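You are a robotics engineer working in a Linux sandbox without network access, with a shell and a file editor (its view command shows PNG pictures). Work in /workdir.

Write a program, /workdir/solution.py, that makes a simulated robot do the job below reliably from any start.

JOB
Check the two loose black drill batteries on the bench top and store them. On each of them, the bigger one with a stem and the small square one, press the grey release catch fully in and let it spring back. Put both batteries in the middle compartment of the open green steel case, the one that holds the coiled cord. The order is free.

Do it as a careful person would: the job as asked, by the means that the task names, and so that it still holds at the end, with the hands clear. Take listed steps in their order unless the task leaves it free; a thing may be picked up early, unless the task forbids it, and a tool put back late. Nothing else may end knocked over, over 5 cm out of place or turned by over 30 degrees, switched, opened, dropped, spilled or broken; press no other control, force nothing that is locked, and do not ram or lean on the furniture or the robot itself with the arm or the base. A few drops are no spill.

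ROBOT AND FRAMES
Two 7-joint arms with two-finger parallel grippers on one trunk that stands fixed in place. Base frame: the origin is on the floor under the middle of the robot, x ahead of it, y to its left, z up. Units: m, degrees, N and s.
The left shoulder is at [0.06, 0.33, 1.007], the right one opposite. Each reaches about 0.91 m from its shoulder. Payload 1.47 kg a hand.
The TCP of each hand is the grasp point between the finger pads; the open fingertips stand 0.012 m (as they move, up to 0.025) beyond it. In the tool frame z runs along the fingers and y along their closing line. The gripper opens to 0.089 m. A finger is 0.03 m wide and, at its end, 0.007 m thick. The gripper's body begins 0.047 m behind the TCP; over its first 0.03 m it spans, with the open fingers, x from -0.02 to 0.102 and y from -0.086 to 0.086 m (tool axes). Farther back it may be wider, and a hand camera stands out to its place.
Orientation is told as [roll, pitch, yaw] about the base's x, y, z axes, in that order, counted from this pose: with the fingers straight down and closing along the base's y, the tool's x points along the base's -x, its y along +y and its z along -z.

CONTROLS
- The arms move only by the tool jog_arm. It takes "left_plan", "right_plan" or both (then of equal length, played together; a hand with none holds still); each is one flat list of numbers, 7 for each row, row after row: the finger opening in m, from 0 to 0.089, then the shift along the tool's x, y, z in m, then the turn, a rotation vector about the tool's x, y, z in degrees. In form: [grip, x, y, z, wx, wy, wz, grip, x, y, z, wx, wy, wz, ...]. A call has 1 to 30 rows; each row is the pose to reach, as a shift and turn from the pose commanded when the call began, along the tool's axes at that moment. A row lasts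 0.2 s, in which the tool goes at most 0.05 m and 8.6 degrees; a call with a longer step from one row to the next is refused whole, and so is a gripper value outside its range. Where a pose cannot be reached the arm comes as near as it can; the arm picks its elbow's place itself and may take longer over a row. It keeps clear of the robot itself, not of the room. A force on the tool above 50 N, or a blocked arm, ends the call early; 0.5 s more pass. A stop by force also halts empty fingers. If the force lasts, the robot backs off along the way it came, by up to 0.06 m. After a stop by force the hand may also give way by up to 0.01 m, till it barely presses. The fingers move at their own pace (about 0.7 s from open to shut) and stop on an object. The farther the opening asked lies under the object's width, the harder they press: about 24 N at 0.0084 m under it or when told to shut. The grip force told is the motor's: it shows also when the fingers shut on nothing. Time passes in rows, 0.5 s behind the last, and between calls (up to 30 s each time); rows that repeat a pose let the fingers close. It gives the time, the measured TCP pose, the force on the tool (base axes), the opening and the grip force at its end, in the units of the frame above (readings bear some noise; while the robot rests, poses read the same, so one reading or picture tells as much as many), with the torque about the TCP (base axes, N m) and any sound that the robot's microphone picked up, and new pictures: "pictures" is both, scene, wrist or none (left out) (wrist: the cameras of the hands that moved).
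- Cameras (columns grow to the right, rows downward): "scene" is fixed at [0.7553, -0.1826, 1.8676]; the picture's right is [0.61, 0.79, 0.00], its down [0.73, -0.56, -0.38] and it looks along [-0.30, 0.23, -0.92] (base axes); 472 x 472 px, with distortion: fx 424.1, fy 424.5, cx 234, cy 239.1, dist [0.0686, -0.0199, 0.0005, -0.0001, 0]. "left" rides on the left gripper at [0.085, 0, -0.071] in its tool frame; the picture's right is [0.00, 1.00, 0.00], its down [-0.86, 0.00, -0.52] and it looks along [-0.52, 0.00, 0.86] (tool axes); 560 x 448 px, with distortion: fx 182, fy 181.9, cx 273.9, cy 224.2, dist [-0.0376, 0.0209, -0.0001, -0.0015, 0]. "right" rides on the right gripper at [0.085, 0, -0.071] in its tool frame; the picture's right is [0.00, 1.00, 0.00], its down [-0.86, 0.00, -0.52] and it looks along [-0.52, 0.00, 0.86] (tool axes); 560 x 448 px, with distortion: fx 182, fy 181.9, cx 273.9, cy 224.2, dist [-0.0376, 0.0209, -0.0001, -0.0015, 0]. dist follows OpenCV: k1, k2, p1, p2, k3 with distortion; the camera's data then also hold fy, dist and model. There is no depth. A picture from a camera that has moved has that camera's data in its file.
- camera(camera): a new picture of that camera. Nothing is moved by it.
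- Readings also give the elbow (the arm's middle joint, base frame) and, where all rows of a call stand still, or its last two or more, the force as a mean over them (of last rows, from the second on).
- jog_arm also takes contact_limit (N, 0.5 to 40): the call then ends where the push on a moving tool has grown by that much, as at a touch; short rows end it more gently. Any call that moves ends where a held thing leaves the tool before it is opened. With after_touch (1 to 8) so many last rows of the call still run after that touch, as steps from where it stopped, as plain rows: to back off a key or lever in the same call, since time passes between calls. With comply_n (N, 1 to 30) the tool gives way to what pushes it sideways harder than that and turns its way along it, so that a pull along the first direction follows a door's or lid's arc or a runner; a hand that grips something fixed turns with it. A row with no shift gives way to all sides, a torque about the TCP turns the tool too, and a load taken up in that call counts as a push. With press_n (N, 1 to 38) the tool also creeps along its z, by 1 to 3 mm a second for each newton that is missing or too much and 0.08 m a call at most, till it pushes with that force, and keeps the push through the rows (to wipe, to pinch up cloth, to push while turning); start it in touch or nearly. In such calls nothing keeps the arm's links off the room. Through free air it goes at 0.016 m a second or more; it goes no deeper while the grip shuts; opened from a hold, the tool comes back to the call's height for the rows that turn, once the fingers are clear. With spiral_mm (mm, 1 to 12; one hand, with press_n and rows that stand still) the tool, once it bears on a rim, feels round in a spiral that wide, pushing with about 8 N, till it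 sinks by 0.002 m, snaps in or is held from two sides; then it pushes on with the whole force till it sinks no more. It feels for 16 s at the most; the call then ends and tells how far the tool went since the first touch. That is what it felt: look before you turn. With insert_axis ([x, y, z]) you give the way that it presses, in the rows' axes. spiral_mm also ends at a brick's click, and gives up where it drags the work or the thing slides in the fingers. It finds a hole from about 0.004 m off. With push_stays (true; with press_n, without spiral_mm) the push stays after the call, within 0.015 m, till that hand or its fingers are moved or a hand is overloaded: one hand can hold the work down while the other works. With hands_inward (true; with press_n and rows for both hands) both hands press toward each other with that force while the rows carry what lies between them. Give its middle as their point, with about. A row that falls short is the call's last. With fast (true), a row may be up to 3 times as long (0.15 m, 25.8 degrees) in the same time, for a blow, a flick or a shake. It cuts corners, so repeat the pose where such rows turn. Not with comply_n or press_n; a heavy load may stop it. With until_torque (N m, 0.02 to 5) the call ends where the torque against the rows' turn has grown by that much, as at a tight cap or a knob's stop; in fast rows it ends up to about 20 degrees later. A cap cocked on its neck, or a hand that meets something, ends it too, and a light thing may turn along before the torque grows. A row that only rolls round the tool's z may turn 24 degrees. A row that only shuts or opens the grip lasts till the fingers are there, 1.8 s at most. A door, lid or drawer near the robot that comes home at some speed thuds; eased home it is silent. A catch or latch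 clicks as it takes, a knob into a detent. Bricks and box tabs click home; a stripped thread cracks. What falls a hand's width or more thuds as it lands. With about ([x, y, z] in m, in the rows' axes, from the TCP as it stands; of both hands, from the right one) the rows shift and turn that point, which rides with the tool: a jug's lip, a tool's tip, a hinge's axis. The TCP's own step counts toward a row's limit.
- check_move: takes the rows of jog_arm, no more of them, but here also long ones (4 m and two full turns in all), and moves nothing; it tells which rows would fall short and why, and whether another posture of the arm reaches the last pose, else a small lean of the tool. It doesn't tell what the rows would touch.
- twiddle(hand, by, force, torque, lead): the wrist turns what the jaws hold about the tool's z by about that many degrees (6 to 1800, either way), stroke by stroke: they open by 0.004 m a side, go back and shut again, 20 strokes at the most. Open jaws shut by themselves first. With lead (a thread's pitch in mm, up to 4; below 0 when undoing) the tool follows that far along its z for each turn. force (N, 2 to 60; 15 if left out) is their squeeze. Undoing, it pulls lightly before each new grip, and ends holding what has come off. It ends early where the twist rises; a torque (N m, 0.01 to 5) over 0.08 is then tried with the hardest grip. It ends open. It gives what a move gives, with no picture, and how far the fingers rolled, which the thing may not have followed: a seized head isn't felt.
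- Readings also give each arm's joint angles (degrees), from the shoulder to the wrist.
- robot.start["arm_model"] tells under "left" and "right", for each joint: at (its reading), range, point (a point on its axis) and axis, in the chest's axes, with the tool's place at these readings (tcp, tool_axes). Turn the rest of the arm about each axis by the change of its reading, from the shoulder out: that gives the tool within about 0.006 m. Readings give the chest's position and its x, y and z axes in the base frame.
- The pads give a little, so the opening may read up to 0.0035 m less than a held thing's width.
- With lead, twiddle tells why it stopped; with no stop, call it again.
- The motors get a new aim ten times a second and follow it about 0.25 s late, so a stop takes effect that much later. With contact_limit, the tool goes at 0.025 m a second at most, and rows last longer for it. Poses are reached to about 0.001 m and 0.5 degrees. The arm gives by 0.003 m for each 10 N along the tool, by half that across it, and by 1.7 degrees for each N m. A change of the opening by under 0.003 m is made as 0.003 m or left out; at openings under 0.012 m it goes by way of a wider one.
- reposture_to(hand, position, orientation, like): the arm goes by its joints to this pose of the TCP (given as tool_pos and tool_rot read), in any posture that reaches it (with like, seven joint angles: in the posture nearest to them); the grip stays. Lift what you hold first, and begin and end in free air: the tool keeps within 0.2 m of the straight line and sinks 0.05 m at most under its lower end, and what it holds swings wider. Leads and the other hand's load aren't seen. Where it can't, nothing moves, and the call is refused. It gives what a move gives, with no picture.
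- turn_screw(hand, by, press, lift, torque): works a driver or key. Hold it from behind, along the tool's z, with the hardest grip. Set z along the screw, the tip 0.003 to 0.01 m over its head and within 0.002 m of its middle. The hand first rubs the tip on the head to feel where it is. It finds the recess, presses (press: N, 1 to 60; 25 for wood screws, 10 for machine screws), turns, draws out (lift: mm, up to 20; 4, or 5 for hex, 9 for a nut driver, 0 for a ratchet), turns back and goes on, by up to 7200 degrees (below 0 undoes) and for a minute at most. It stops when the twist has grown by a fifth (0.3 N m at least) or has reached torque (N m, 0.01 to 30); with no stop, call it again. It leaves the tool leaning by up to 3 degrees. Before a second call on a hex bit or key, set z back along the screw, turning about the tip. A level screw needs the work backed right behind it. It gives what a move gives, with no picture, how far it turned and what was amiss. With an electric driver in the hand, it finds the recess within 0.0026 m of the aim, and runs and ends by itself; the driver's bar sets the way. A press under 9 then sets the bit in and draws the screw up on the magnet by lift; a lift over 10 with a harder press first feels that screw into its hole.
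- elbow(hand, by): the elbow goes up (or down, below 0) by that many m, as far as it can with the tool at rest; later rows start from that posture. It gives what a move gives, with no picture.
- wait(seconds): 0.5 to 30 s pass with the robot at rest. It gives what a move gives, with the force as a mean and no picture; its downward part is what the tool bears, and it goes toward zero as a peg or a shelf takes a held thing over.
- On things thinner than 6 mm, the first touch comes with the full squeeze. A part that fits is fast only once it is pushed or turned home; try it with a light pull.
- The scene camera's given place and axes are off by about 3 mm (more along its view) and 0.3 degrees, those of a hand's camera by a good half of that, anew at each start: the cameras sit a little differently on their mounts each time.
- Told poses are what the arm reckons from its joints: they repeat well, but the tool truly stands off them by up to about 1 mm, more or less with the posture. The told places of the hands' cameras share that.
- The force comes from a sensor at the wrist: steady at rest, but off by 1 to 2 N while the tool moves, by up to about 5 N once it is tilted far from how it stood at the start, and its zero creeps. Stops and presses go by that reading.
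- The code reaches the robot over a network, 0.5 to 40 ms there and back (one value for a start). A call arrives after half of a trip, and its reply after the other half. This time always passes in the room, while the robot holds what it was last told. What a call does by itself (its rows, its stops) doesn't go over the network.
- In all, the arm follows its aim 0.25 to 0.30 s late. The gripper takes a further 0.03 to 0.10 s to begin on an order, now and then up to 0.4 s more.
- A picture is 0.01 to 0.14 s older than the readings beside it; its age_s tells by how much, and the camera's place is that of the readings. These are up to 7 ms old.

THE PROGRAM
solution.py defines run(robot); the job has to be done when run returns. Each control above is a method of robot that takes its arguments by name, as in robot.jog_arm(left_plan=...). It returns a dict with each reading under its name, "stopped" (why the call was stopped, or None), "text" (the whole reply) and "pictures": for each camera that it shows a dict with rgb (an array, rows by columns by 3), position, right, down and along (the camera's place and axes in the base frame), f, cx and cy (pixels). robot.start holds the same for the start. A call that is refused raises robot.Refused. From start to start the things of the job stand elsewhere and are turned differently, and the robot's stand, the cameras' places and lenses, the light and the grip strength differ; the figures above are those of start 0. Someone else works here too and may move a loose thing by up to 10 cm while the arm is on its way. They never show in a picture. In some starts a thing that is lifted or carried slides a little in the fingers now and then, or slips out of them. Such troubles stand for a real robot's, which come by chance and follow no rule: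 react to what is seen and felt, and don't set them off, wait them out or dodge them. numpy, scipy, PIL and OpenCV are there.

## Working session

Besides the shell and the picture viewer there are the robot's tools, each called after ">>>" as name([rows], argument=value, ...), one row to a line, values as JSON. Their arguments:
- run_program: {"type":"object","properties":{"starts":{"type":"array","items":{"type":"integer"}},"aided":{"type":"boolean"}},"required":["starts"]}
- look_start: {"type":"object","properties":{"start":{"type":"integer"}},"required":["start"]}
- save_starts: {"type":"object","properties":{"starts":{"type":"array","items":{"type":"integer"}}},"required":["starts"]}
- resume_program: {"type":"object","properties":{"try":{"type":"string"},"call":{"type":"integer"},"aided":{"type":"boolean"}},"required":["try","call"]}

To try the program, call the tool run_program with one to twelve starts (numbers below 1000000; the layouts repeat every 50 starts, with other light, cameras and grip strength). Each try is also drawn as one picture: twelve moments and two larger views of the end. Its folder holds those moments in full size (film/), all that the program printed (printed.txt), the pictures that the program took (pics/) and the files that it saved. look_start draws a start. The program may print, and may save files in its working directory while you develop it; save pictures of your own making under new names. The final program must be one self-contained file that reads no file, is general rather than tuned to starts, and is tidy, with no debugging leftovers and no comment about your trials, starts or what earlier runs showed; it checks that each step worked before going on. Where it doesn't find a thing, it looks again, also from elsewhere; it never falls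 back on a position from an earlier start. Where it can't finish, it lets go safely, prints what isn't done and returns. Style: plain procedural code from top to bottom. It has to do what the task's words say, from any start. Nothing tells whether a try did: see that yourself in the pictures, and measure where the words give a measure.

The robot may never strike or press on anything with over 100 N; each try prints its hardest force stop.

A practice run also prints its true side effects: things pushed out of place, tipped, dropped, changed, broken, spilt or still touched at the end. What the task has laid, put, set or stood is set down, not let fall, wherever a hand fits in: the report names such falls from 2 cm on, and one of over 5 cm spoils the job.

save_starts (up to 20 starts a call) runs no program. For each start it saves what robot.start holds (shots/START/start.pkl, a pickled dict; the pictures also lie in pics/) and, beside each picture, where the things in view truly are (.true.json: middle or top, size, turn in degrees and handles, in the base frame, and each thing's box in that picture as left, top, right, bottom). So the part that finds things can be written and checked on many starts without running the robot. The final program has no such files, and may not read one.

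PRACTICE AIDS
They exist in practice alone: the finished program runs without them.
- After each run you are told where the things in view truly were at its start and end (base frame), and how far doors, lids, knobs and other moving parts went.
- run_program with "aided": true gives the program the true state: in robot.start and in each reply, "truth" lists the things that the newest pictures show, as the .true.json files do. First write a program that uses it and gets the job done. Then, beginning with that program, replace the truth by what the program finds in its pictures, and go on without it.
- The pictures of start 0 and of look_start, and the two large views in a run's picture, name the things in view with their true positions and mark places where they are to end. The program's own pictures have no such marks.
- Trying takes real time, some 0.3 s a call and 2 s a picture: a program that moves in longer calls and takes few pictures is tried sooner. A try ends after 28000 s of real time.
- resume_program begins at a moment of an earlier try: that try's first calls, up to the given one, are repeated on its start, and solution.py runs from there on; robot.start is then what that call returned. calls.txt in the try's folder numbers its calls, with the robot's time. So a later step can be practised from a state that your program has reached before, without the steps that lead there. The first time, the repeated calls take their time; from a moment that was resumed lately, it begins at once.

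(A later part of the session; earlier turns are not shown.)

View /workdir/pics/m0.png

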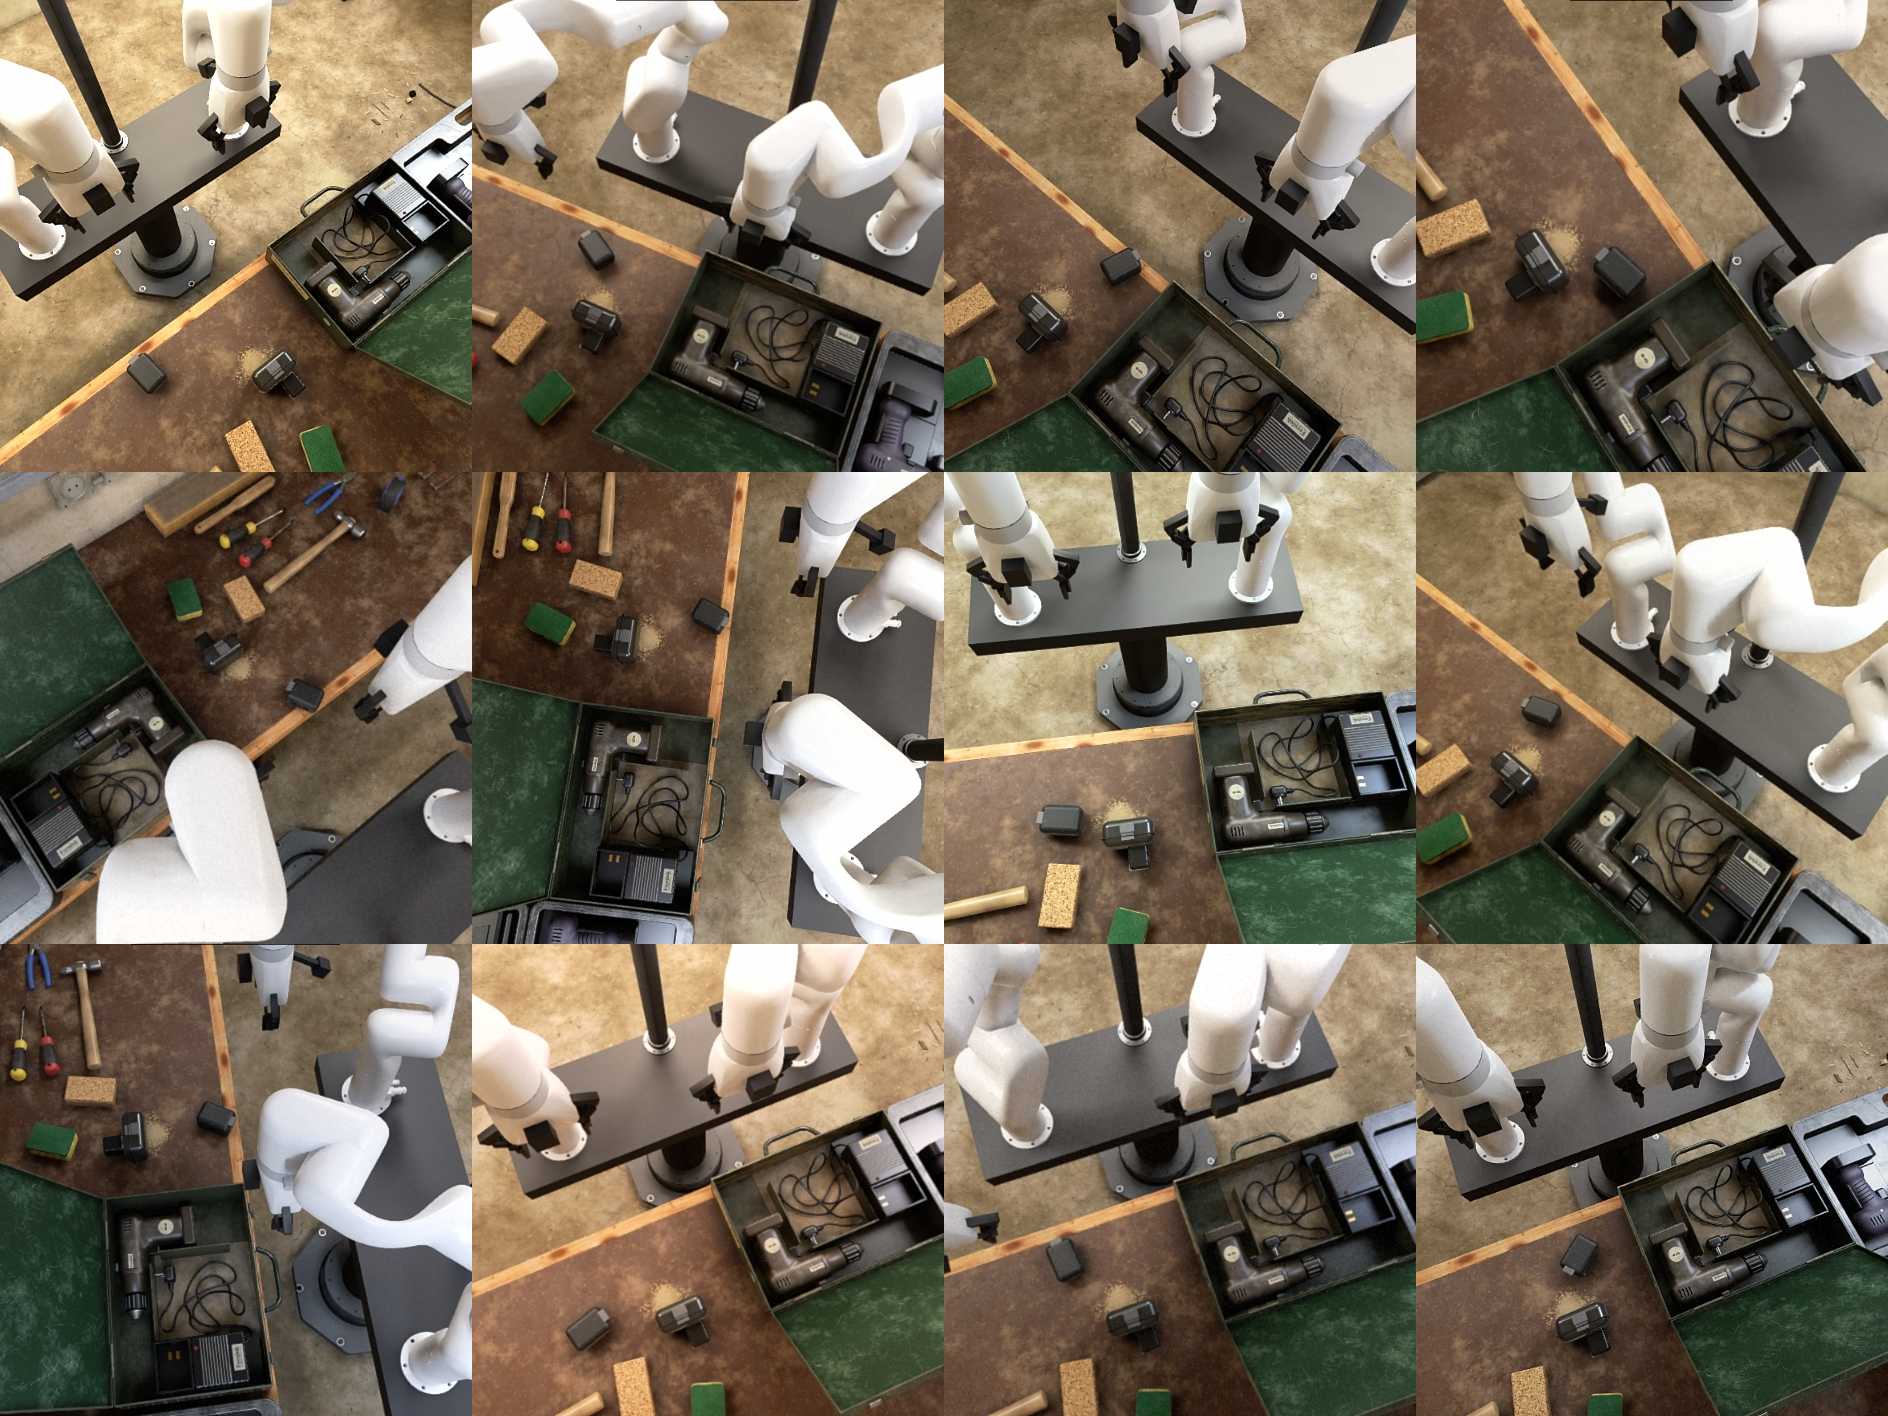

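View /workdir/pics/a.png

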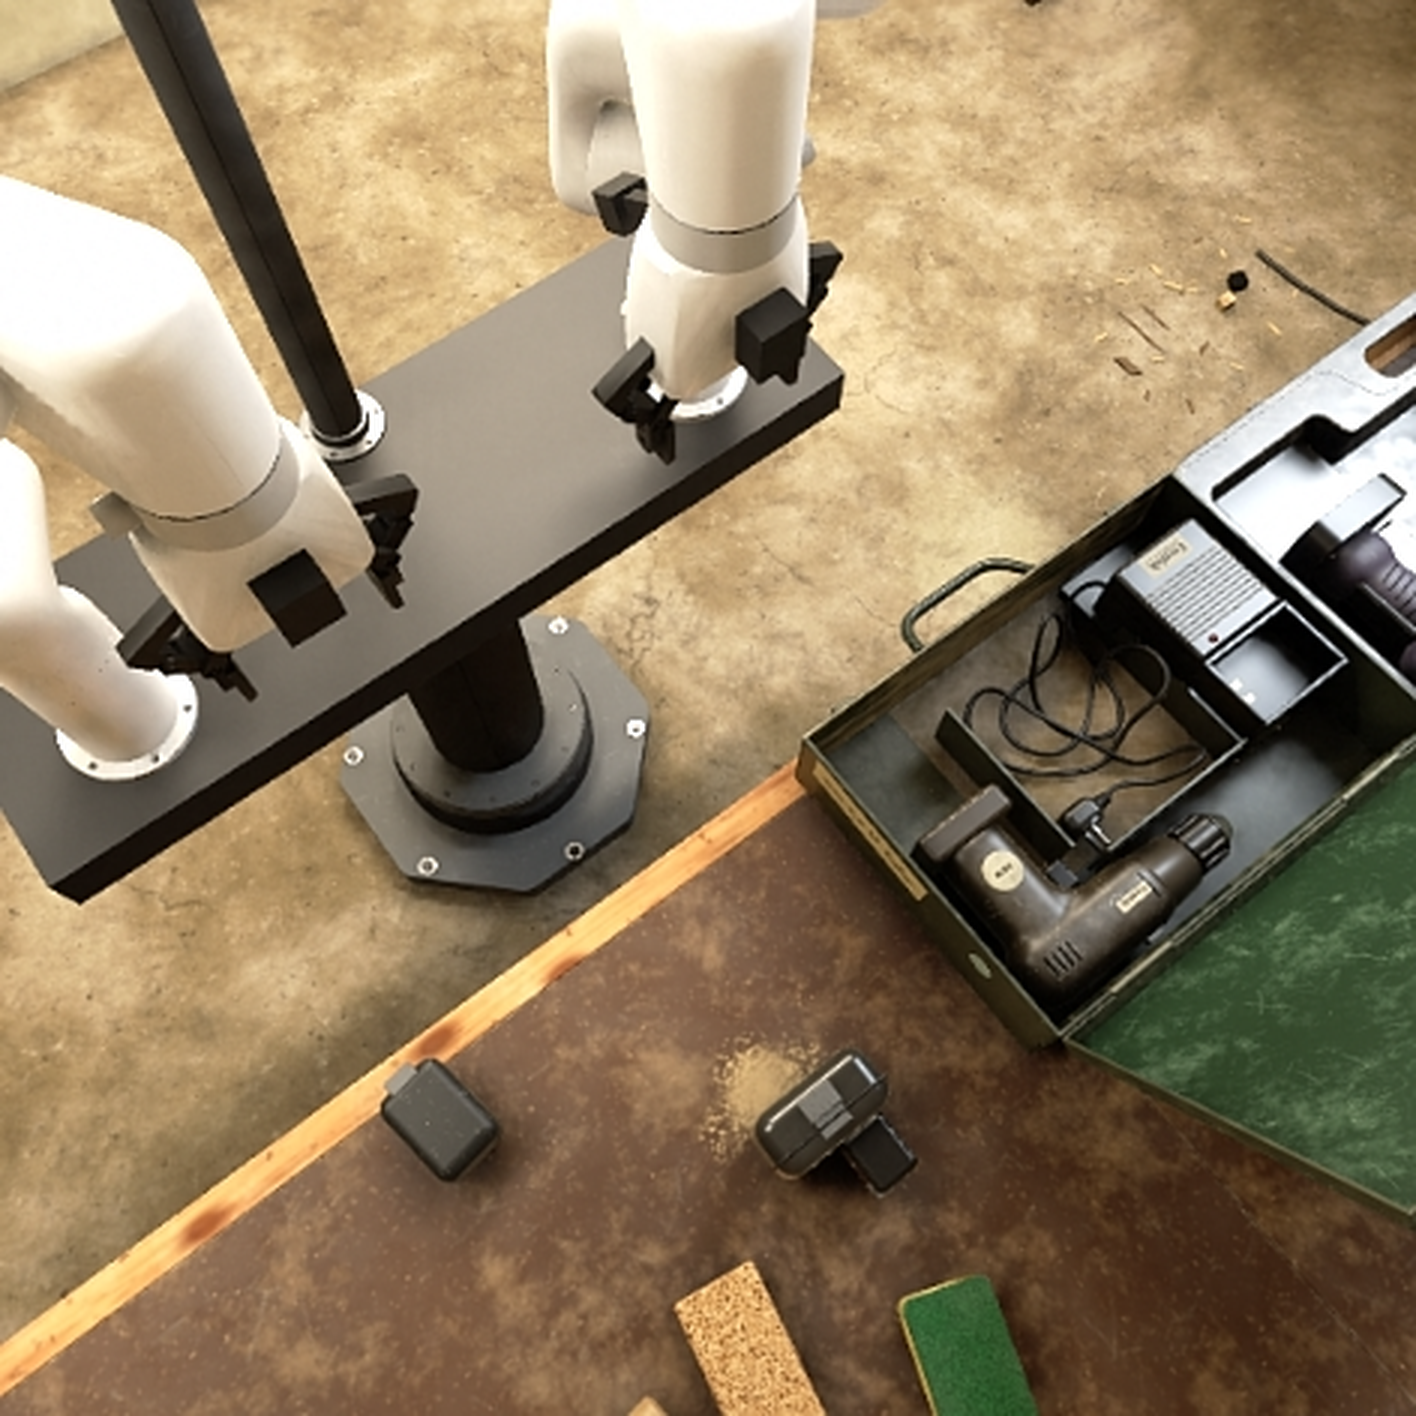

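```bash
cd /workdir; python3 -c "
import json
T={}
for s in [7,1,3,10]:
  T={}
  for c in ['left','right','scene']:
    for t in json.load(open(f'shots/{s}/pics/000_{c}.true.json'))['things']: T[t['name']]=t
  for t in T.values(): print(t)
  print()
  if s==1: break
"
```

```text
{'name': 'stem battery catch', 'centre': [0.58, -0.21, 0.921], 'moves': 'turns', 'axis': [0.0, -1.0, 0.0], 'pivot': [0.604, -0.21, 0.921], 'now': -0.0, 'shut_open': [0.0, 7.0], 'box': [85, 287, 104, 306]}
{'name': 'stem battery', 'centre': [0.607, -0.21, 0.886], 'size': [0.1, 0.072, 0.095], 'yaw': -90.0, 'tilt': 90, 'foot_top_z': [0.85, 0.922], 'box': [72, 278, 123, 337]}
{'name': 'steel case middle bay', 'top': [0.467, 0.155, 0.854], 'size': [0.16, 0.19], 'yaw': -90.0}
{'name': 'square battery catch', 'centre': [0.453, -0.316, 0.891], 'moves': 'turns', 'axis': [-0.95, -0.31, 0.0], 'pivot': [0.453, -0.316, 0.86], 'now': -0.0, 'shut_open': [0.0, 7.0], 'box': [104, 225, 114, 236]}
{'name': 'square battery', 'centre': [0.441, -0.279, 0.873], 'size': [0.08, 0.056, 0.046], 'yaw': 108.0, 'tilt': 0, 'foot_top_z': [0.85, 0.896], 'box': [106, 223, 146, 257]}
{'name': 'steel drill case latch', 'centre': [0.354, 0.3, 0.902], 'handles': [[0.354, 0.3, 0.891]], 'moves': 'turns', 'axis': [0.0, -1.0, 0.0], 'pivot': [0.357, 0.3, 0.921], 'now': 172.0, 'shut_open': [0.0, 172.0]}
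{'name': 'steel case handle', 'centre': [0.329, 0.147, 0.897], 'handles': [[0.32, 0.15, 0.892]], 'moves': 'turns', 'axis': [0.0, -1.0, 0.0], 'pivot': [0.355, 0.15, 0.911], 'now': 28.2, 'shut_open': [0.0, 85.0], 'box': [272, 295, 326, 339]}
{'name': 'box charger cord', 'centre': [0.465, 0.175, 0.871], 'corners': [[0.557, 0.216, 0.891], [0.397, 0.26, 0.893], [0.406, 0.107, 0.857], [0.536, 0.135, 0.871]], 'top_z': 0.915, 'box': [237, 332, 330, 428]}
{'name': 'box charger plug', 'centre': [0.546, 0.105, 0.871], 'size': [0.034, 0.036, 0.043], 'yaw': -174.0, 'tilt': 90, 'foot_top_z': [0.854, 0.888], 'box': [215, 371, 239, 393]}
{'name': 'old cordless drill trigger', 'centre': [0.563, 0.054, 0.883], 'moves': 'slides', 'axis': [0.0, -1.0, 0.0], 'now': -0.0, 'shut_open': [0.0, 0.008], 'box': [192, 365, 204, 381]}
{'name': 'steel drill case', 'centre': [0.506, 0.15, 0.896], 'size': [0.4, 0.287, 0.093], 'yaw': -90.0, 'tilt': 0, 'foot_top_z': [0.85, 0.943], 'box': [123, 262, 386, 482]}
{'name': 'old cordless drill', 'centre': [0.556, 0.055, 0.883], 'size': [0.17, 0.058, 0.164], 'yaw': 90.0, 'tilt': 90, 'foot_top_z': [0.853, 0.912], 'box': [146, 314, 225, 432]}
{'name': 'box charger', 'centre': [0.488, 0.292, 0.903], 'size': [0.092, 0.171, 0.066], 'yaw': -90.0, 'tilt': 0, 'foot_top_z': [0.87, 0.936], 'box': [269, 369, 366, 481]}
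{'name': 'old cordless drill chuck', 'centre': [0.608, 0.162, 0.882], 'moves': 'turns', 'axis': [0.0, 1.0, 0.0], 'pivot': [0.608, 0.152, 0.882], 'now': 0.4, 'shut_open': [0.0, 360.0], 'box': [209, 414, 237, 443]}
{'name': 'old cordless drill direction switch', 'centre': [0.64, 0.08, 0.882], 'moves': 'slides', 'axis': [0.0, -1.0, 0.0], 'now': 0.0, 'shut_open': [0.0, 0.012], 'box': [177, 410, 184, 418]}

{'name': 'stem battery catch', 'centre': [0.58, -0.21, 0.921], 'moves': 'turns', 'axis': [0.0, -1.0, 0.0], 'pivot': [0.604, -0.21, 0.921], 'now': -0.0, 'shut_open': [0.0, 7.0], 'box': [114, 306, 131, 324]}
{'name': 'stem battery', 'centre': [0.607, -0.21, 0.886], 'size': [0.1, 0.072, 0.095], 'yaw': -90.0, 'tilt': 90, 'foot_top_z': [0.85, 0.922], 'box': [98, 299, 150, 356]}
{'name': 'steel case middle bay', 'top': [0.467, 0.155, 0.854], 'size': [0.16, 0.19], 'yaw': -90.0}
{'name': 'square battery catch', 'centre': [0.42, -0.324, 0.891], 'moves': 'turns', 'axis': [-0.86, 0.51, 0.0], 'pivot': [0.42, -0.324, 0.86], 'now': -0.0, 'shut_open': [0.0, 7.0], 'box': [108, 229, 120, 238]}
{'name': 'square battery', 'centre': [0.44, -0.29, 0.873], 'size': [0.08, 0.056, 0.046], 'yaw': 59.0, 'tilt': 0, 'foot_top_z': [0.85, 0.896], 'box': [106, 230, 143, 271]}
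{'name': 'steel drill case latch', 'centre': [0.354, 0.3, 0.902], 'handles': [[0.354, 0.3, 0.891]], 'moves': 'turns', 'axis': [0.0, -1.0, 0.0], 'pivot': [0.357, 0.3, 0.921], 'now': 172.0, 'shut_open': [0.0, 172.0]}
{'name': 'steel case handle', 'centre': [0.329, 0.147, 0.897], 'handles': [[0.32, 0.15, 0.892]], 'moves': 'turns', 'axis': [0.0, -1.0, 0.0], 'pivot': [0.355, 0.15, 0.911], 'now': 28.2, 'shut_open': [0.0, 85.0], 'box': [291, 266, 348, 295]}
{'name': 'box charger cord', 'centre': [0.465, 0.175, 0.871], 'corners': [[0.557, 0.216, 0.891], [0.397, 0.26, 0.893], [0.406, 0.107, 0.857], [0.536, 0.135, 0.871]], 'top_z': 0.915, 'box': [274, 305, 359, 389]}
{'name': 'old cordless drill trigger', 'centre': [0.563, 0.054, 0.883], 'moves': 'slides', 'axis': [0.0, -1.0, 0.0], 'now': -0.0, 'shut_open': [0.0, 0.008], 'box': [236, 352, 247, 367]}
{'name': 'box charger plug', 'centre': [0.546, 0.105, 0.871], 'size': [0.034, 0.036, 0.043], 'yaw': -174.0, 'tilt': 90, 'foot_top_z': [0.854, 0.888], 'box': [258, 350, 282, 369]}
{'name': 'steel drill case', 'centre': [0.506, 0.15, 0.896], 'size': [0.4, 0.287, 0.093], 'yaw': -90.0, 'tilt': 0, 'foot_top_z': [0.85, 0.943], 'box': [176, 250, 413, 459]}
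{'name': 'old cordless drill', 'centre': [0.556, 0.055, 0.883], 'size': [0.17, 0.058, 0.164], 'yaw': 90.0, 'tilt': 90, 'foot_top_z': [0.853, 0.912], 'box': [193, 305, 274, 406]}
{'name': 'box charger', 'centre': [0.488, 0.292, 0.903], 'size': [0.092, 0.171, 0.066], 'yaw': -90.0, 'tilt': 0, 'foot_top_z': [0.87, 0.936], 'box': [324, 321, 399, 421]}
{'name': 'steel drill case lid', 'centre': [0.734, 0.15, 1.06], 'handles': [[0.805, 0.15, 1.184]], 'moves': 'turns', 'axis': [0.0, 1.0, 0.0], 'pivot': [0.649, 0.35, 0.943], 'now': 121.0, 'shut_open': [0.0, 121.0], 'box': [117, 373, 367, 479]}
{'name': 'old cordless drill chuck', 'centre': [0.608, 0.162, 0.882], 'moves': 'turns', 'axis': [0.0, 1.0, 0.0], 'pivot': [0.608, 0.152, 0.882], 'now': 0.4, 'shut_open': [0.0, 360.0], 'box': [268, 387, 294, 412]}
```

```bash
cd /workdir; mkdir -p dev; cat > dev/motion.py <<'E'
import numpy as np, pickle
from scipy.spatial.transform import Rotation as Rot
DOWN = np.diag([-1.0, 1.0, -1.0])
def frame(yaw, lean=0.0, side=0.0):
    """Tool axes: fingers down, turned by yaw, then leant about the tool's y and x."""
    return Rot.from_euler('z', yaw, degrees=True).as_matrix() @ DOWN @ Rot.from_euler('YX', [lean, side], degrees=True).as_matrix()
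def pose(r, hand):
    return np.array(r[hand + '_tool_pos']), Rot.from_euler('xyz', r[hand + '_tool_rot'], degrees=True).as_matrix() @ DOWN
class Arm:
    def __init__(s, robot, hand):
        s.robot=robot; s.hand=hand; s.r=robot.start; s.p,s.R=pose(s.r,hand); s.g=min(0.089,s.r[hand+'_width'])
    def go(s,p=None,R=None,g=None,step=0.04,turn=8.0,hold=0,**kw):
        p=s.p if p is None else np.array(p,float); R=s.R if R is None else R; g=s.g if g is None else g
        while True:
            d=s.R.T@(p-s.p); w=Rot.from_matrix(s.R.T@R).as_rotvec(degrees=True)
            n=max(1,int(np.ceil(np.linalg.norm(d)/step-1e-6)),int(np.ceil(np.linalg.norm(w)/turn-1e-6)))
            m=min(n,30-hold)
            rows=[[g,*(d*k/n),*(w*k/n)] for k in range(1,m+1)]
            rows+=[rows[-1]]*hold
            k=dict(kw)
            if m<n: k.pop('pictures',None)
            s.r=s.robot.jog_arm(**{s.hand+'_plan':[float(x) for r in rows for x in r]},**k)
            s.g=g
            if s.r['stopped']:
                print('stopped',s.r['stopped']); s.p,s.R=pose(s.r,s.hand); return s.r
            s.p=s.p+s.R@(d*m/n); s.R=s.R@Rot.from_rotvec(w*m/n,degrees=True).as_matrix()
            if m==n: break
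        q,Q=pose(s.r,s.hand)
        e=np.linalg.norm(q-s.p); a=Rot.from_matrix(Q.T@s.R).magnitude()*57.3
        if e>0.003 or a>1.5: print('OFF',e,a,s.r['text'])
        return s.r
def truth(r,T=None):
    T={} if T is None else T
    t=r.get('truth')
    if t:
        for x in (t['things'] if isinstance(t,dict) and 'things' in t else t): T[x['name']]=x
    return T
E
cat dev/motion.py > solution.py; cat >> solution.py <<'E'
def run(robot):
    print(robot.start['truth'])
    T=truth(robot.start)
    A=Arm(robot,'right'); L=Arm(robot,'left')
    L.go([0.3,0.45,1.25])
    shots=[]
    def shot(name):
        r=robot.camera(camera='right'); truth(r,T); shots.append((name,r['pictures']['right'],dict(T),A.r['text']))
    c=np.array(T['stem battery']['centre'])
    for yaw in [0,-90,-180]:
        A.go([c[0],c[1],1.06],frame(yaw))
        if yaw==0: print(A.r['text']); shot('stem_hi')
        A.go([c[0],c[1],0.95],frame(yaw)); shot('stem%d'%yaw)
        A.go([c[0],c[1],1.0],frame(yaw))
    b=T['square battery']; c=np.array(b['centre'])
    for yaw in [-180,-90,0]:
        A.go([c[0],c[1],1.0],frame(yaw+b['yaw']))
        A.go([c[0],c[1],0.925]); shot('sq%d'%yaw)
        A.go([c[0],c[1],1.0])
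    A.go(g=0.0,hold=3); shot('shut')
    c=np.array(T['steel case middle bay']['top'])
    A.go([A.p[0],A.p[1],1.1],frame(0),g=0.089)
    A.go([c[0],c[1],1.1],frame(0)); shot('bay')
    A.go([c[0],c[1],1.02],frame(0)); shot('bay2')
    A.go([c[0],c[1],1.02],frame(-90)); shot('bay3')
    print(A.r['text'])
    r=robot.camera(camera='scene')
    pickle.dump(shots,open('shots.pkl','wb'))
E
```

```text
(no output)
```

>>> run_program(starts=[10], aided=true)

```text
start 10: the program ran to its end; ended at 35 s after 36 calls; force stops 2, the hardest at 66 N; side effects: none; picture: runs/003_start10/film.png
truly, at the start (base frame, m): stem battery catch middle [0.58, -0.21, 0.921], turned to -0.0 degrees (shut 0.0, open 7.0); stem battery middle [0.607, -0.21, 0.886], turned -90.0 degrees; steel case middle bay top [0.467, 0.155, 0.854], turned -90.0 degrees; square battery catch middle [0.393, -0.313, 0.891], turned to -0.0 degrees (shut 0.0, open 7.0); square battery middle [0.432, -0.308, 0.873], turned 7.0 degrees; steel drill case latch middle [0.354, 0.0, 0.902], turned to 172.0 degrees (shut 0.0, open 172.0); steel case handle middle [0.329, 0.147, 0.897], turned to 28.2 degrees (shut 0.0, open 85.0); box charger cord middle [0.465, 0.175, 0.871]; old cordless drill trigger middle [0.563, 0.054, 0.883], slid to -0.0 (shut 0.0, open 0.008); box charger plug middle [0.545, 0.105, 0.871], turned -174.0 degrees; old cordless drill middle [0.556, 0.055, 0.883], turned 90.0 degrees; steel drill case middle [0.506, 0.15, 0.896], turned -90.0 degrees; steel drill case latch middle [0.354, 0.3, 0.902], turned to 172.0 degrees (shut 0.0, open 172.0); sanding block middle [0.68, -0.35, 0.865], turned -10.0 degrees; box charger middle [0.487, 0.292, 0.903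], turned -90.0 degrees; old cordless drill chuck middle [0.608, 0.162, 0.882], turned to 0.4 degrees (shut 0.0, open 360.0)
truly, at the end (base frame, m): stem battery catch middle [0.568, -0.21, 0.921], turned to -0.0 degrees (shut 0.0, open 7.0); stem battery middle [0.595, -0.203, 0.886], turned -77.0 degrees; steel case middle bay top [0.467, 0.155, 0.854], turned -90.0 degrees; square battery catch middle [0.393, -0.313, 0.891], turned to -0.0 degrees (shut 0.0, open 7.0); square battery middle [0.432, -0.308, 0.873], turned 7.0 degrees; steel case handle middle [0.329, 0.147, 0.897], turned to 28.2 degrees (shut 0.0, open 85.0); steel drill case latch middle [0.354, 0.0, 0.902], turned to 172.0 degrees (shut 0.0, open 172.0); box charger cord middle [0.465, 0.175, 0.871]; steel drill case latch middle [0.354, 0.3, 0.902], turned to 172.0 degrees (shut 0.0, open 172.0); steel drill case middle [0.506, 0.15, 0.896], turned -90.0 degrees; box charger plug middle [0.545, 0.105, 0.871], turned -174.0 degrees; box charger middle [0.487, 0.292, 0.903], turned -90.0 degrees; old cordless drill trigger middle [0.563, 0.054, 0.883], slid to -0.0 (shut 0.0, open 0.008); old cordless drill middle [0.556, 0.055, 0.883], turned 90.0 degrees; old cordless drill chuck middle [0.608, 0.162, 0.882], turned to 0.4 degrees (shut 0.0, open 360.0); old cordless drill direction switch middle [0.64, 0.08, 0.882], slid to 0.0 (shut 0.0, open 0.012)
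truly, parts that move: stem battery catch turns from 0 (shut) to 7 (open) degrees: -0 at the start, -0 to -0 on the way, -0 at the end; square battery catch turns from 0 (shut) to 7 (open) degrees: -0 at the start, -0 to -0 on the way, -0 at the end; steel drill case latch turns from 0 (shut) to 172 (open) degrees: 172 at the start, 172 to 172 on the way, 172 at the end; steel case handle turns from 0 (shut) to 85 (open) degrees: 28.2 at the start, 28.2 to 28.2 on the way, 28.2 at the end; old cordless drill trigger slides from 0 (shut) to 8 (open) mm: -0 at the start, -0 to -0 on the way, -0 at the end; steel drill case latch turns from 0 (shut) to 172 (open) degrees: 172 at the start, 172 to 172 on the way, 172 at the end; old cordless drill chuck turns from 0 (shut) to 360 (open) degrees: 0.4 at the start, 0.4 to 0.4 on the way, 0.4 at the end; steel drill case latch turns from 0 (shut) to 172 (open) degrees: 172 at the start, 172 to 172 on the way, 172 at the end
2.9, 91.7, -29.5, 126.3, -163.5]
left_elbow: [-0.0098, 0.5019, 1.2402]
right_tool_pos: [0.3083, 0.0936, 1.082]
right_tool_rot: [-0.6, -0.7, 21.2]
right_wrist_force: [0.1, 0.0, -0.2]
right_wrist_torque: [0.0, 0.01, -0.02]
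right_width: 0.0888
right_finger_force: 0.1
right_joint angles: [-79.5, -88.2, 38.1, 87.9, 88.9, 141.2, 169.8]
right_elbow: [0.039, -0.0369, 1.058]
right joints allow a turn about the tool's z of: [0.0, -340.0]
chest position: [0.0, 0.0, 1.0072]
chest axes: [[1.0, 0.0, 0.0], [0.0, 1.0, 0.0], [0.0, 0.0, 1.0]]
stops so far: 2, the hardest at 66 N
OFF 0.1807806682142756 105.50663356497516 time: 34.5
left_tool_pos: [0.2999, 0.45, 1.2503]
left_tool_rot: [0.1, 0.0, 0.0]
left_wrist_force: [-0.2, -0.2, 0.0]
left_wrist_torque: [0.03, -0.02, 0.01]
left_width: 0.0888
left_finger_force: 0.2
left_joint angles: [58.9, -46.8, -32.9, 91.7, -29.5, 126.3, -163.5]
left_elbow: [-0.0098, 0.5019, 1.2402]
right_tool_pos: [0.3084, 0.0938, 1.0815]
right_tool_rot: [-0.8, -0.7, 15.5]
right_wrist_force: [0.1, 0.0, 0.1]
right_wrist_torque: [0.0, 0.0, 0.0]
right_width: 0.0888
right_finger_force: 0.1
right_joint angles: [-81.0, -89.3, 36.4, 87.7, 90.7, 142.9, 175.4]
right_elbow: [0.045, -0.0362, 1.053]
right hand out of reach, approached as far as the arm can: row 2 (row 2: joint 7 at its end (1 is at the shoulder); short by 0.0 m and 9.0 degrees)
right joints allow a turn about the tool's z of: [0.0, -350.0]
chest position: [0.0, 0.0, 1.0072]
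chest axes: [[1.0, 0.0, 0.0], [0.0, 1.0, 0.0], [0.0, 0.0, 1.0]]
stops so far: 2, the hardest at 66 N
time: 34.5
left_tool_pos: [0.2999, 0.45, 1.2503]
left_tool_rot: [0.1, 0.0, 0.0]
left_wrist_force: [-0.2, -0.2, 0.0]
left_wrist_torque: [0.03, -0.02, 0.01]
left_width: 0.0888
left_finger_force: 0.2
left_joint angles: [58.9, -46.8, -32.9, 91.7, -29.5, 126.3, -163.5]
left_elbow: [-0.0098, 0.5019, 1.2402]
right_tool_pos: [0.3084, 0.0938, 1.0815]
right_tool_rot: [-0.8, -0.7, 15.5]
right_wrist_force: [0.1, 0.0, 0.1]
right_wrist_torque: [0.0, 0.0, 0.0]
right_width: 0.0888
right_finger_force: 0.1
right_joint angles: [-81.0, -89.3, 36.4, 87.7, 90.7, 142.9, 175.4]
right_elbow: [0.045, -0.0362, 1.053]
right hand out of reach, approached as far as the arm can: row 2 (row 2: joint 7 at its end (1 is at the shoulder); short by 0.0 m and 9.0 degrees)
right joints allow a turn about the tool's z of: [0.0, -350.0]
chest position: [0.0, 0.0, 1.0072]
chest axes: [[1.0, 0.0, 0.0], [0.0, 1.0, 0.0], [0.0, 0.0, 1.0]]
stops so far: 2, the hardest at 66 N
```

```bash
cd /workdir; ls runs/003_start10 runs/003_start10/pics; cut -c1-200 runs/003_start10/calls.txt; grep -v -E "^left_|^chest" runs/003_start10/printed.txt | cut -c1-260 | head -70
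```

```text
runs/003_start10:
calls.txt
film
film.png
pics
printed.txt
shots.pkl
solution.py

runs/003_start10/pics:
000_left.json
000_left.png
000_right.json
000_right.png
000_scene.json
000_scene.png
004_right.json
004_right.png
006_right.json
006_right.png
011_right.json
011_right.png
015_right.json
015_right.png
020_right.json
020_right.png
024_right.json
024_right.png
029_right.json
029_right.png
033_right.json
033_right.png
037_right.json
037_right.png
039_right.json
039_right.png
041_right.json
041_right.png
042_scene.json
042_scene.png
1 2.8 s jog_arm
2 5.0 s jog_arm
3 5.1 s camera
4 6.3 s jog_arm
5 6.3 s camera
6 7.3 s jog_arm
7 8.9 s jog_arm
8 10.1 s jog_arm
9 10.1 s camera
10 11.1 s jog_arm
11 11.9 s jog_arm
12 13.0 s jog_arm
13 13.1 s camera
14 13.8 s jog_arm
15 14.6 s jog_arm
16 15.7 s jog_arm
17 15.7 s camera
18 17.6 s jog_arm
19 19.4 s jog_arm
20 20.2 s jog_arm
21 20.3 s camera
22 21.3 s jog_arm
23 24.3 s jog_arm
24 25.2 s jog_arm
25 25.3 s camera
26 26.3 s jog_arm
27 28.3 s jog_arm
28 28.3 s camera
29 29.5 s jog_arm
30 32.4 s jog_arm
31 32.5 s camera
32 33.5 s jog_arm
33 33.5 s camera
34 34.5 s jog_arm
35 34.5 s camera
36 34.5 s camera
[{'name': 'stem battery catch', 'centre': [0.58, -0.21, 0.921], 'moves': 'turns', 'axis': [0.0, -1.0, 0.0], 'pivot': [0.604, -0.21, 0.921], 'now': -0.0, 'shut_open': [0.0, 7.0]}, {'name': 'stem battery', 'centre': [0.607, -0.21, 0.886], 'size': [0.1, 0.072, 0.
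time: 5.0
right_tool_pos: [0.6073, -0.2105, 1.0606]
right_tool_rot: [0.0, 0.1, 0.0]
right_wrist_force: [0.0, -0.4, 0.1]
right_wrist_torque: [0.05, -0.02, 0.0]
right_width: 0.0888
right_finger_force: 0.1
right_joint angles: [-117.2, -35.9, 104.5, 78.2, 34.6, 91.3, 171.3]
right_elbow: [0.189, -0.1911, 1.237]
right joints allow a turn about the tool's z of: [10.0, -360.0]
OFF 0.044800111607003784 66.90497277954898 time: 8.9
right_tool_pos: [0.6069, -0.21, 1.0152]
right_tool_rot: [0.1, 0.1, -23.1]
right_wrist_force: [0.0, -0.4, 0.2]
right_wrist_torque: [0.05, -0.01, -0.01]
right_width: 0.0888
right_finger_force: 0.1
right_joint angles: [-122.7, -83.2, 57.1, 82.0, 87.1, 123.5, 175.5]
right_elbow: [0.2531, -0.1119, 1.07]
right hand out of reach, approached as far as the arm can: row 4 (row 4: joint 7 at its end (1 is at the shoulder); short by 0.005 m and 7.0 degrees)
right joints allow a turn about the tool's z of: [0.0, -350.0]
OFF 0.018175533004564138 66.9108156286056 time: 10.1
right_tool_pos: [0.6077, -0.2115, 0.9319]
right_tool_rot: [0.2, -0.8, -23.1]
right_wrist_force: [-1.6, 0.3, 41.3]
right_wrist_torque: [0.11, 0.64, 0.02]
right_width: 0.0904
right_finger_force: 3.1
right_joint angles: [-117.7, -92.9, 61.8, 93.1, 91.9, 117.5, 173.6]
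right_elbow: [0.2379, -0.091, 1.0169]
right joints allow a turn about the tool's z of: [0.0, -350.0]
stopped stopped in row 2 (right hand): the held thing left the tool; the commanded pose is now the measured one
OFF 0.10380120423193558 155.5114543465728 time: 11.9
right_tool_pos: [0.6066, -0.2103, 0.9562]
right_tool_rot: [0.0, 0.0, -24.5]
right_wrist_force: [0.0, 0.0, 0.0]
right_wrist_torque: [0.0, -0.01, 0.0]
right_width: 0.0888
right_finger_force: 0.0
right_joint angles: [-119.2, -89.9, 60.3, 89.8, 89.9, 119.7, 175.5]
right_elbow: [0.243, -0.097, 1.0341]
right hand out of reach, approached as far as the arm can: row 1 (row 1: joint 7 at its end (1 is at the shoulder); short by 0.004 m and 6.0 degrees)
right joints allow a turn about the tool's z of: [0.0, -350.0]
stopped stopped in row 3 (right hand): the force on the tool passed its limit at 66 N (the readings are from after the stop); the commanded pose is now the measured one
OFF 0.06756056542096137 155.4112674429719 time: 13.8
right_tool_pos: [0.6093, -0.2117, 0.9325]
right_tool_rot: [-0.2, -1.7, -24.6]
right_wrist_force: [-0.2, -0.7, 4.6]
right_wrist_torque: [-0.15, 0.13, 0.01]
right_width: 0.09
right_finger_force: 1.8
right_joint angles: [-116.9, -92.5, 62.3, 93.4, 91.0, 116.1, 175.2]
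right_elbow: [0.234, -0.089, 1.018]
right hand out of reach, approached as far as the arm can: row 1 (row 1: joint 7 at its end (1 is at the shoulder); short by 0.003 m and 8.0 degrees)
right joints allow a turn about the tool's z of: [0.0, -350.0]
stops so far: 1, the hardest at 66 N
OFF 0.218105616617271 148.81269560222907 time: 14.6
right_tool_pos: [0.6153, -0.2109, 0.9326]
right_tool_rot: [-0.1, -1.6, -24.2]
right_wrist_force: [-2.5, -0.3, 5.7]
right_wrist_torque: [-0.19, 0.2, -0.06]
right_width: 0.09
right_finger_force: 2.1
right_joint angles: [-117.8, -92.0, 62.7, 91.8, 91.3, 115.8, 175.4]
right_elbow: [0.2378, -0.092, 1.021]
right hand out of reach, approached as far as the arm can: row 1 (row 1: joint 7 at its end (1 is at the shoulder); short by 0.027 m and 1.0 degrees)
right joints allow a turn about the tool's z of: [0.0, -350.0]
stops so far: 1, the hardest at 66 N
stopped stopped in row 2 (right hand): the force on the tool passed its limit at 57 N (the readings are from after the stop); the commanded pose is now the measured one
```

View /workdir/runs/003_start10/film.png

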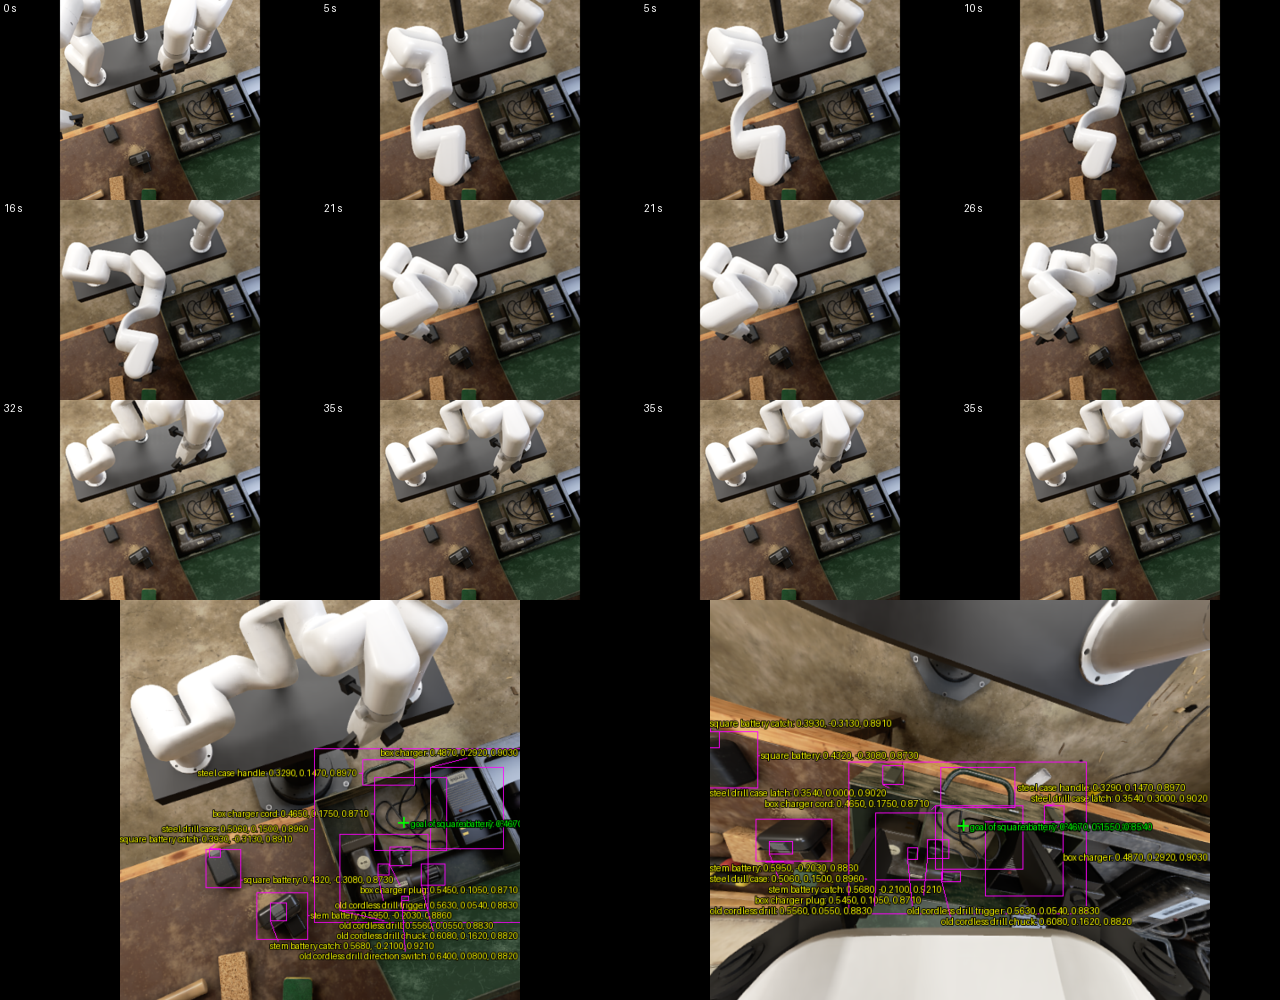

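```bash
cd /workdir; python3 -c "
import pickle,numpy as np
for s in range(35):
    st=pickle.load(open(f'shots/{s}/start.pkl','rb'))
    print(s,st['right_tool_pos'],st['right_tool_rot'][2],[int(x) for x in st['right_joint angles']],'|',st['left_tool_pos'],st['left_tool_rot'][2],[int(x) for x in st['left_joint angles']], st['pictures']['right']['f'])
from PIL import Image
W=Image.new('RGB',(560*3,448*2))
S=pickle.load(open('runs/003_start10/shots.pkl','rb'))
print([s[0] for s in S])
for i,k in enumerate([1,2,5,6,7,8]):
    W.paste(Image.fromarray(S[k][1]['rgb']),(560*(i%3),448*(i//3)))
W.save('pics/a.png')
"
```

```text
0 [0.356, -0.1625, 1.206] 0.2 [68, -23, -26, 97, -10, 104, -139] | [0.3722, 0.1213, 1.2055] -0.1 [53, -14, -15, 91, -3, 102, -142] 182.0
1 [0.4124, -0.4054, 1.1543] 0.0 [-69, -29, 39, 105, 18, 97, 148] | [0.3864, 0.0628, 1.187] 0.0 [35, -6, 3, 87, 0, 98, -141] 182.0
2 [0.3219, -0.2225, 1.2065] 0.0 [68, -35, -25, 103, -15, 108, -137] | [0.3714, 0.1251, 1.1999] 0.0 [49, -15, -12, 93, -3, 101, -143] 182.0
3 [0.2828, -0.27, 1.1885] -0.1 [64, -47, -21, 113, -17, 111, -137] | [0.3876, 0.0614, 1.1827] 0.1 [35, -6, 3, 88, 0, 98, -140] 182.0
4 [0.3543, -0.1668, 1.2615] 0.0 [72, -18, -29, 81, -9, 113, -140] | [0.3731, 0.121, 1.2311] 0.0 [52, -11, -15, 84, -3, 106, -143] 182.0
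5 [0.3015, -0.2499, 1.1871] 0.0 [66, -43, -23, 111, -16, 108, -136] | [0.317, 0.0467, 1.1729] 0.0 [38, -15, 7, 98, 1, 96, -134] 182.0
6 [0.358, -0.1594, 1.18] 0.0 [64, -24, -24, 102, -9, 99, -139] | [0.3625, 0.148, 1.2372] 0.0 [71, -17, -29, 86, -9, 109, -139] 182.0
7 [0.296, -0.256, 1.2224] 0.0 [66, -40, -22, 103, -16, 114, -138] | [0.3191, 0.0342, 1.1785] 0.0 [43, -12, 4, 95, 1, 97, -132] 182.0
8 [0.339, -0.3153, 1.1669] 0.0 [76, -51, -34, 111, -28, 111, -138] | [0.3825, 0.084, 1.2014] 0.0 [34, -8, 2, 87, 0, 101, -143] 182.0
9 [0.2785, -0.2753, 1.2158] 0.0 [70, -47, -22, 106, -18, 116, -134] | [0.3194, 0.0203, 1.2046] 0.0 [45, -8, 4, 86, 0, 102, -130] 182.0
10 [0.4012, -0.4001, 1.1544] 0.1 [-63, -30, 35, 107, 17, 97, 150] | [0.3193, 0.0264, 1.1691] 0.0 [42, -12, 5, 96, 1, 95, -131] 182.0
11 [0.3051, -0.2454, 1.2267] 0.0 [67, -38, -23, 101, -15, 113, -138] | [0.3197, 0.02, 1.1986] -0.1 [38, -9, 9, 88, 1, 101, -131] 182.0
12 [0.3116, -0.2384, 1.253] -0.3 [67, -33, -24, 93, -14, 116, -139] | [0.4612, 0.0393, 1.2444] 0.0 [25, 21, 18, 41, -7, 118, -140] 182.0
13 [0.3493, -0.1769, 1.1876] 0.0 [65, -27, -24, 103, -11, 102, -138] | [0.384, 0.0755, 1.205] 0.0 [36, -6, 1, 84, 0, 102, -142] 182.0
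14 [0.3423, -0.1882, 1.2423] 0.1 [77, -26, -31, 90, -14, 112, -136] | [0.3081, 0.0873, 1.2567] 0.0 [39, -13, 3, 81, 1, 111, -136] 182.0
15 [0.329, -0.3255, 1.1834] 0.0 [65, -47, -30, 109, -23, 111, -145] | [0.3911, -0.0144, 1.1577] 0.0 [41, 2, 4, 82, 0, 95, -133] 182.0
16 [0.3219, -0.2231, 1.1893] 0.0 [68, -37, -25, 108, -15, 106, -136] | [0.4623, 0.016, 1.227] 0.0 [33, 21, 8, 44, -3, 114, -140] 182.0
17 [0.2619, -0.2904, 1.2605] 0.0 [69, -43, -21, 95, -17, 124, -135] | [0.3198, -0.0123, 1.2429] -0.1 [43, 1, 9, 68, 0, 110, -127] 182.0
18 [0.3123, -0.2362, 1.2581] 0.0 [68, -32, -24, 91, -14, 117, -139] | [0.3205, 0.0189, 1.2393] 0.1 [43, -4, 5, 75, 0, 108, -130] 182.0
19 [0.3014, -0.2494, 1.2356] 0.0 [66, -37, -23, 99, -15, 115, -138] | [0.319, 0.0316, 1.1749] 0.0 [41, -12, 6, 95, 1, 96, -132] 182.0
20 [0.3488, -0.1776, 1.2178] 0.0 [65, -24, -24, 95, -10, 106, -140] | [0.3829, 0.0815, 1.2115] 0.0 [35, -7, 1, 83, 0, 103, -142] 182.0
21 [0.3326, -0.2061, 1.1641] 0.0 [68, -36, -26, 111, -15, 101, -136] | [0.3615, 0.1512, 1.2495] 0.3 [48, -14, -13, 83, -3, 110, -145] 182.0
22 [0.3203, -0.2247, 1.2107] 0.0 [68, -35, -25, 103, -15, 109, -137] | [0.3852, 0.0704, 1.2184] 0.0 [33, -4, 4, 80, 0, 104, -141] 182.0
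23 [0.3281, -0.2144, 1.2259] 0.0 [71, -32, -26, 97, -15, 111, -137] | [0.3766, 0.1091, 1.1835] 0.1 [48, -13, -10, 95, -2, 98, -142] 182.0
24 [0.3429, -0.189, 1.2175] 0.1 [66, -27, -24, 97, -11, 107, -139] | [0.3133, 0.0665, 1.2586] 0.0 [39, -9, 5, 77, 1, 112, -134] 182.0
25 [0.3228, -0.2218, 1.1994] 0.0 [66, -36, -24, 105, -14, 107, -137] | [0.3797, 0.0952, 1.21] 0.0 [37, -9, -1, 86, 0, 102, -143] 182.0
26 [0.2792, -0.2742, 1.2488] 0.0 [71, -42, -22, 98, -17, 121, -135] | [0.3914, 0.014, 1.1575] 0.0 [38, -1, 4, 86, 0, 94, -136] 182.0
27 [0.3119, -0.2365, 1.1918] 0.0 [67, -40, -24, 108, -16, 108, -136] | [0.319, 0.0317, 1.1587] 0.1 [43, -13, 4, 99, 1, 94, -131] 182.0
28 [0.3037, -0.2467, 1.2424] 0.0 [67, -36, -23, 97, -15, 116, -138] | [0.3849, 0.0729, 1.1815] 0.1 [34, -8, 3, 90, 0, 97, -142] 182.0
29 [0.3332, -0.2061, 1.2108] -0.1 [69, -32, -26, 100, -14, 108, -137] | [0.3633, 0.1465, 1.2048] 0.0 [50, -18, -14, 95, -4, 102, -144] 182.0
30 [0.3062, -0.2444, 1.2135] -0.1 [67, -39, -23, 104, -15, 111, -137] | [0.3907, 0.0252, 1.1827] -0.1 [33, -1, 9, 82, 0, 98, -137] 182.0
31 [0.2825, -0.2714, 1.228] 0.0 [67, -43, -22, 103, -17, 117, -136] | [0.3918, -0.0079, 1.1685] 0.0 [41, 2, 4, 80, 0, 96, -134] 182.0
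32 [0.2831, -0.2703, 1.2571] -0.1 [71, -40, -23, 95, -17, 121, -136] | [0.3858, 0.0686, 1.1848] 0.0 [33, -7, 4, 88, 0, 98, -141] 182.0
33 [0.2756, -0.2784, 1.1992] 0.1 [61, -47, -20, 111, -16, 113, -138] | [0.3914, 0.0038, 1.1584] 0.0 [38, 0, 6, 84, 0, 94, -135] 182.0
34 [0.2976, -0.2548, 1.163] 0.0 [64, -46, -23, 117, -17, 106, -136] | [0.4629, 0.0086, 1.2273] 0.0 [30, 24, 16, 40, -7, 116, -138] 182.0
['stem_hi', 'stem0', 'stem-90', 'stem-180', 'sq-180', 'sq-90', 'sq0', 'shut', 'bay', 'bay2', 'bay3']
```

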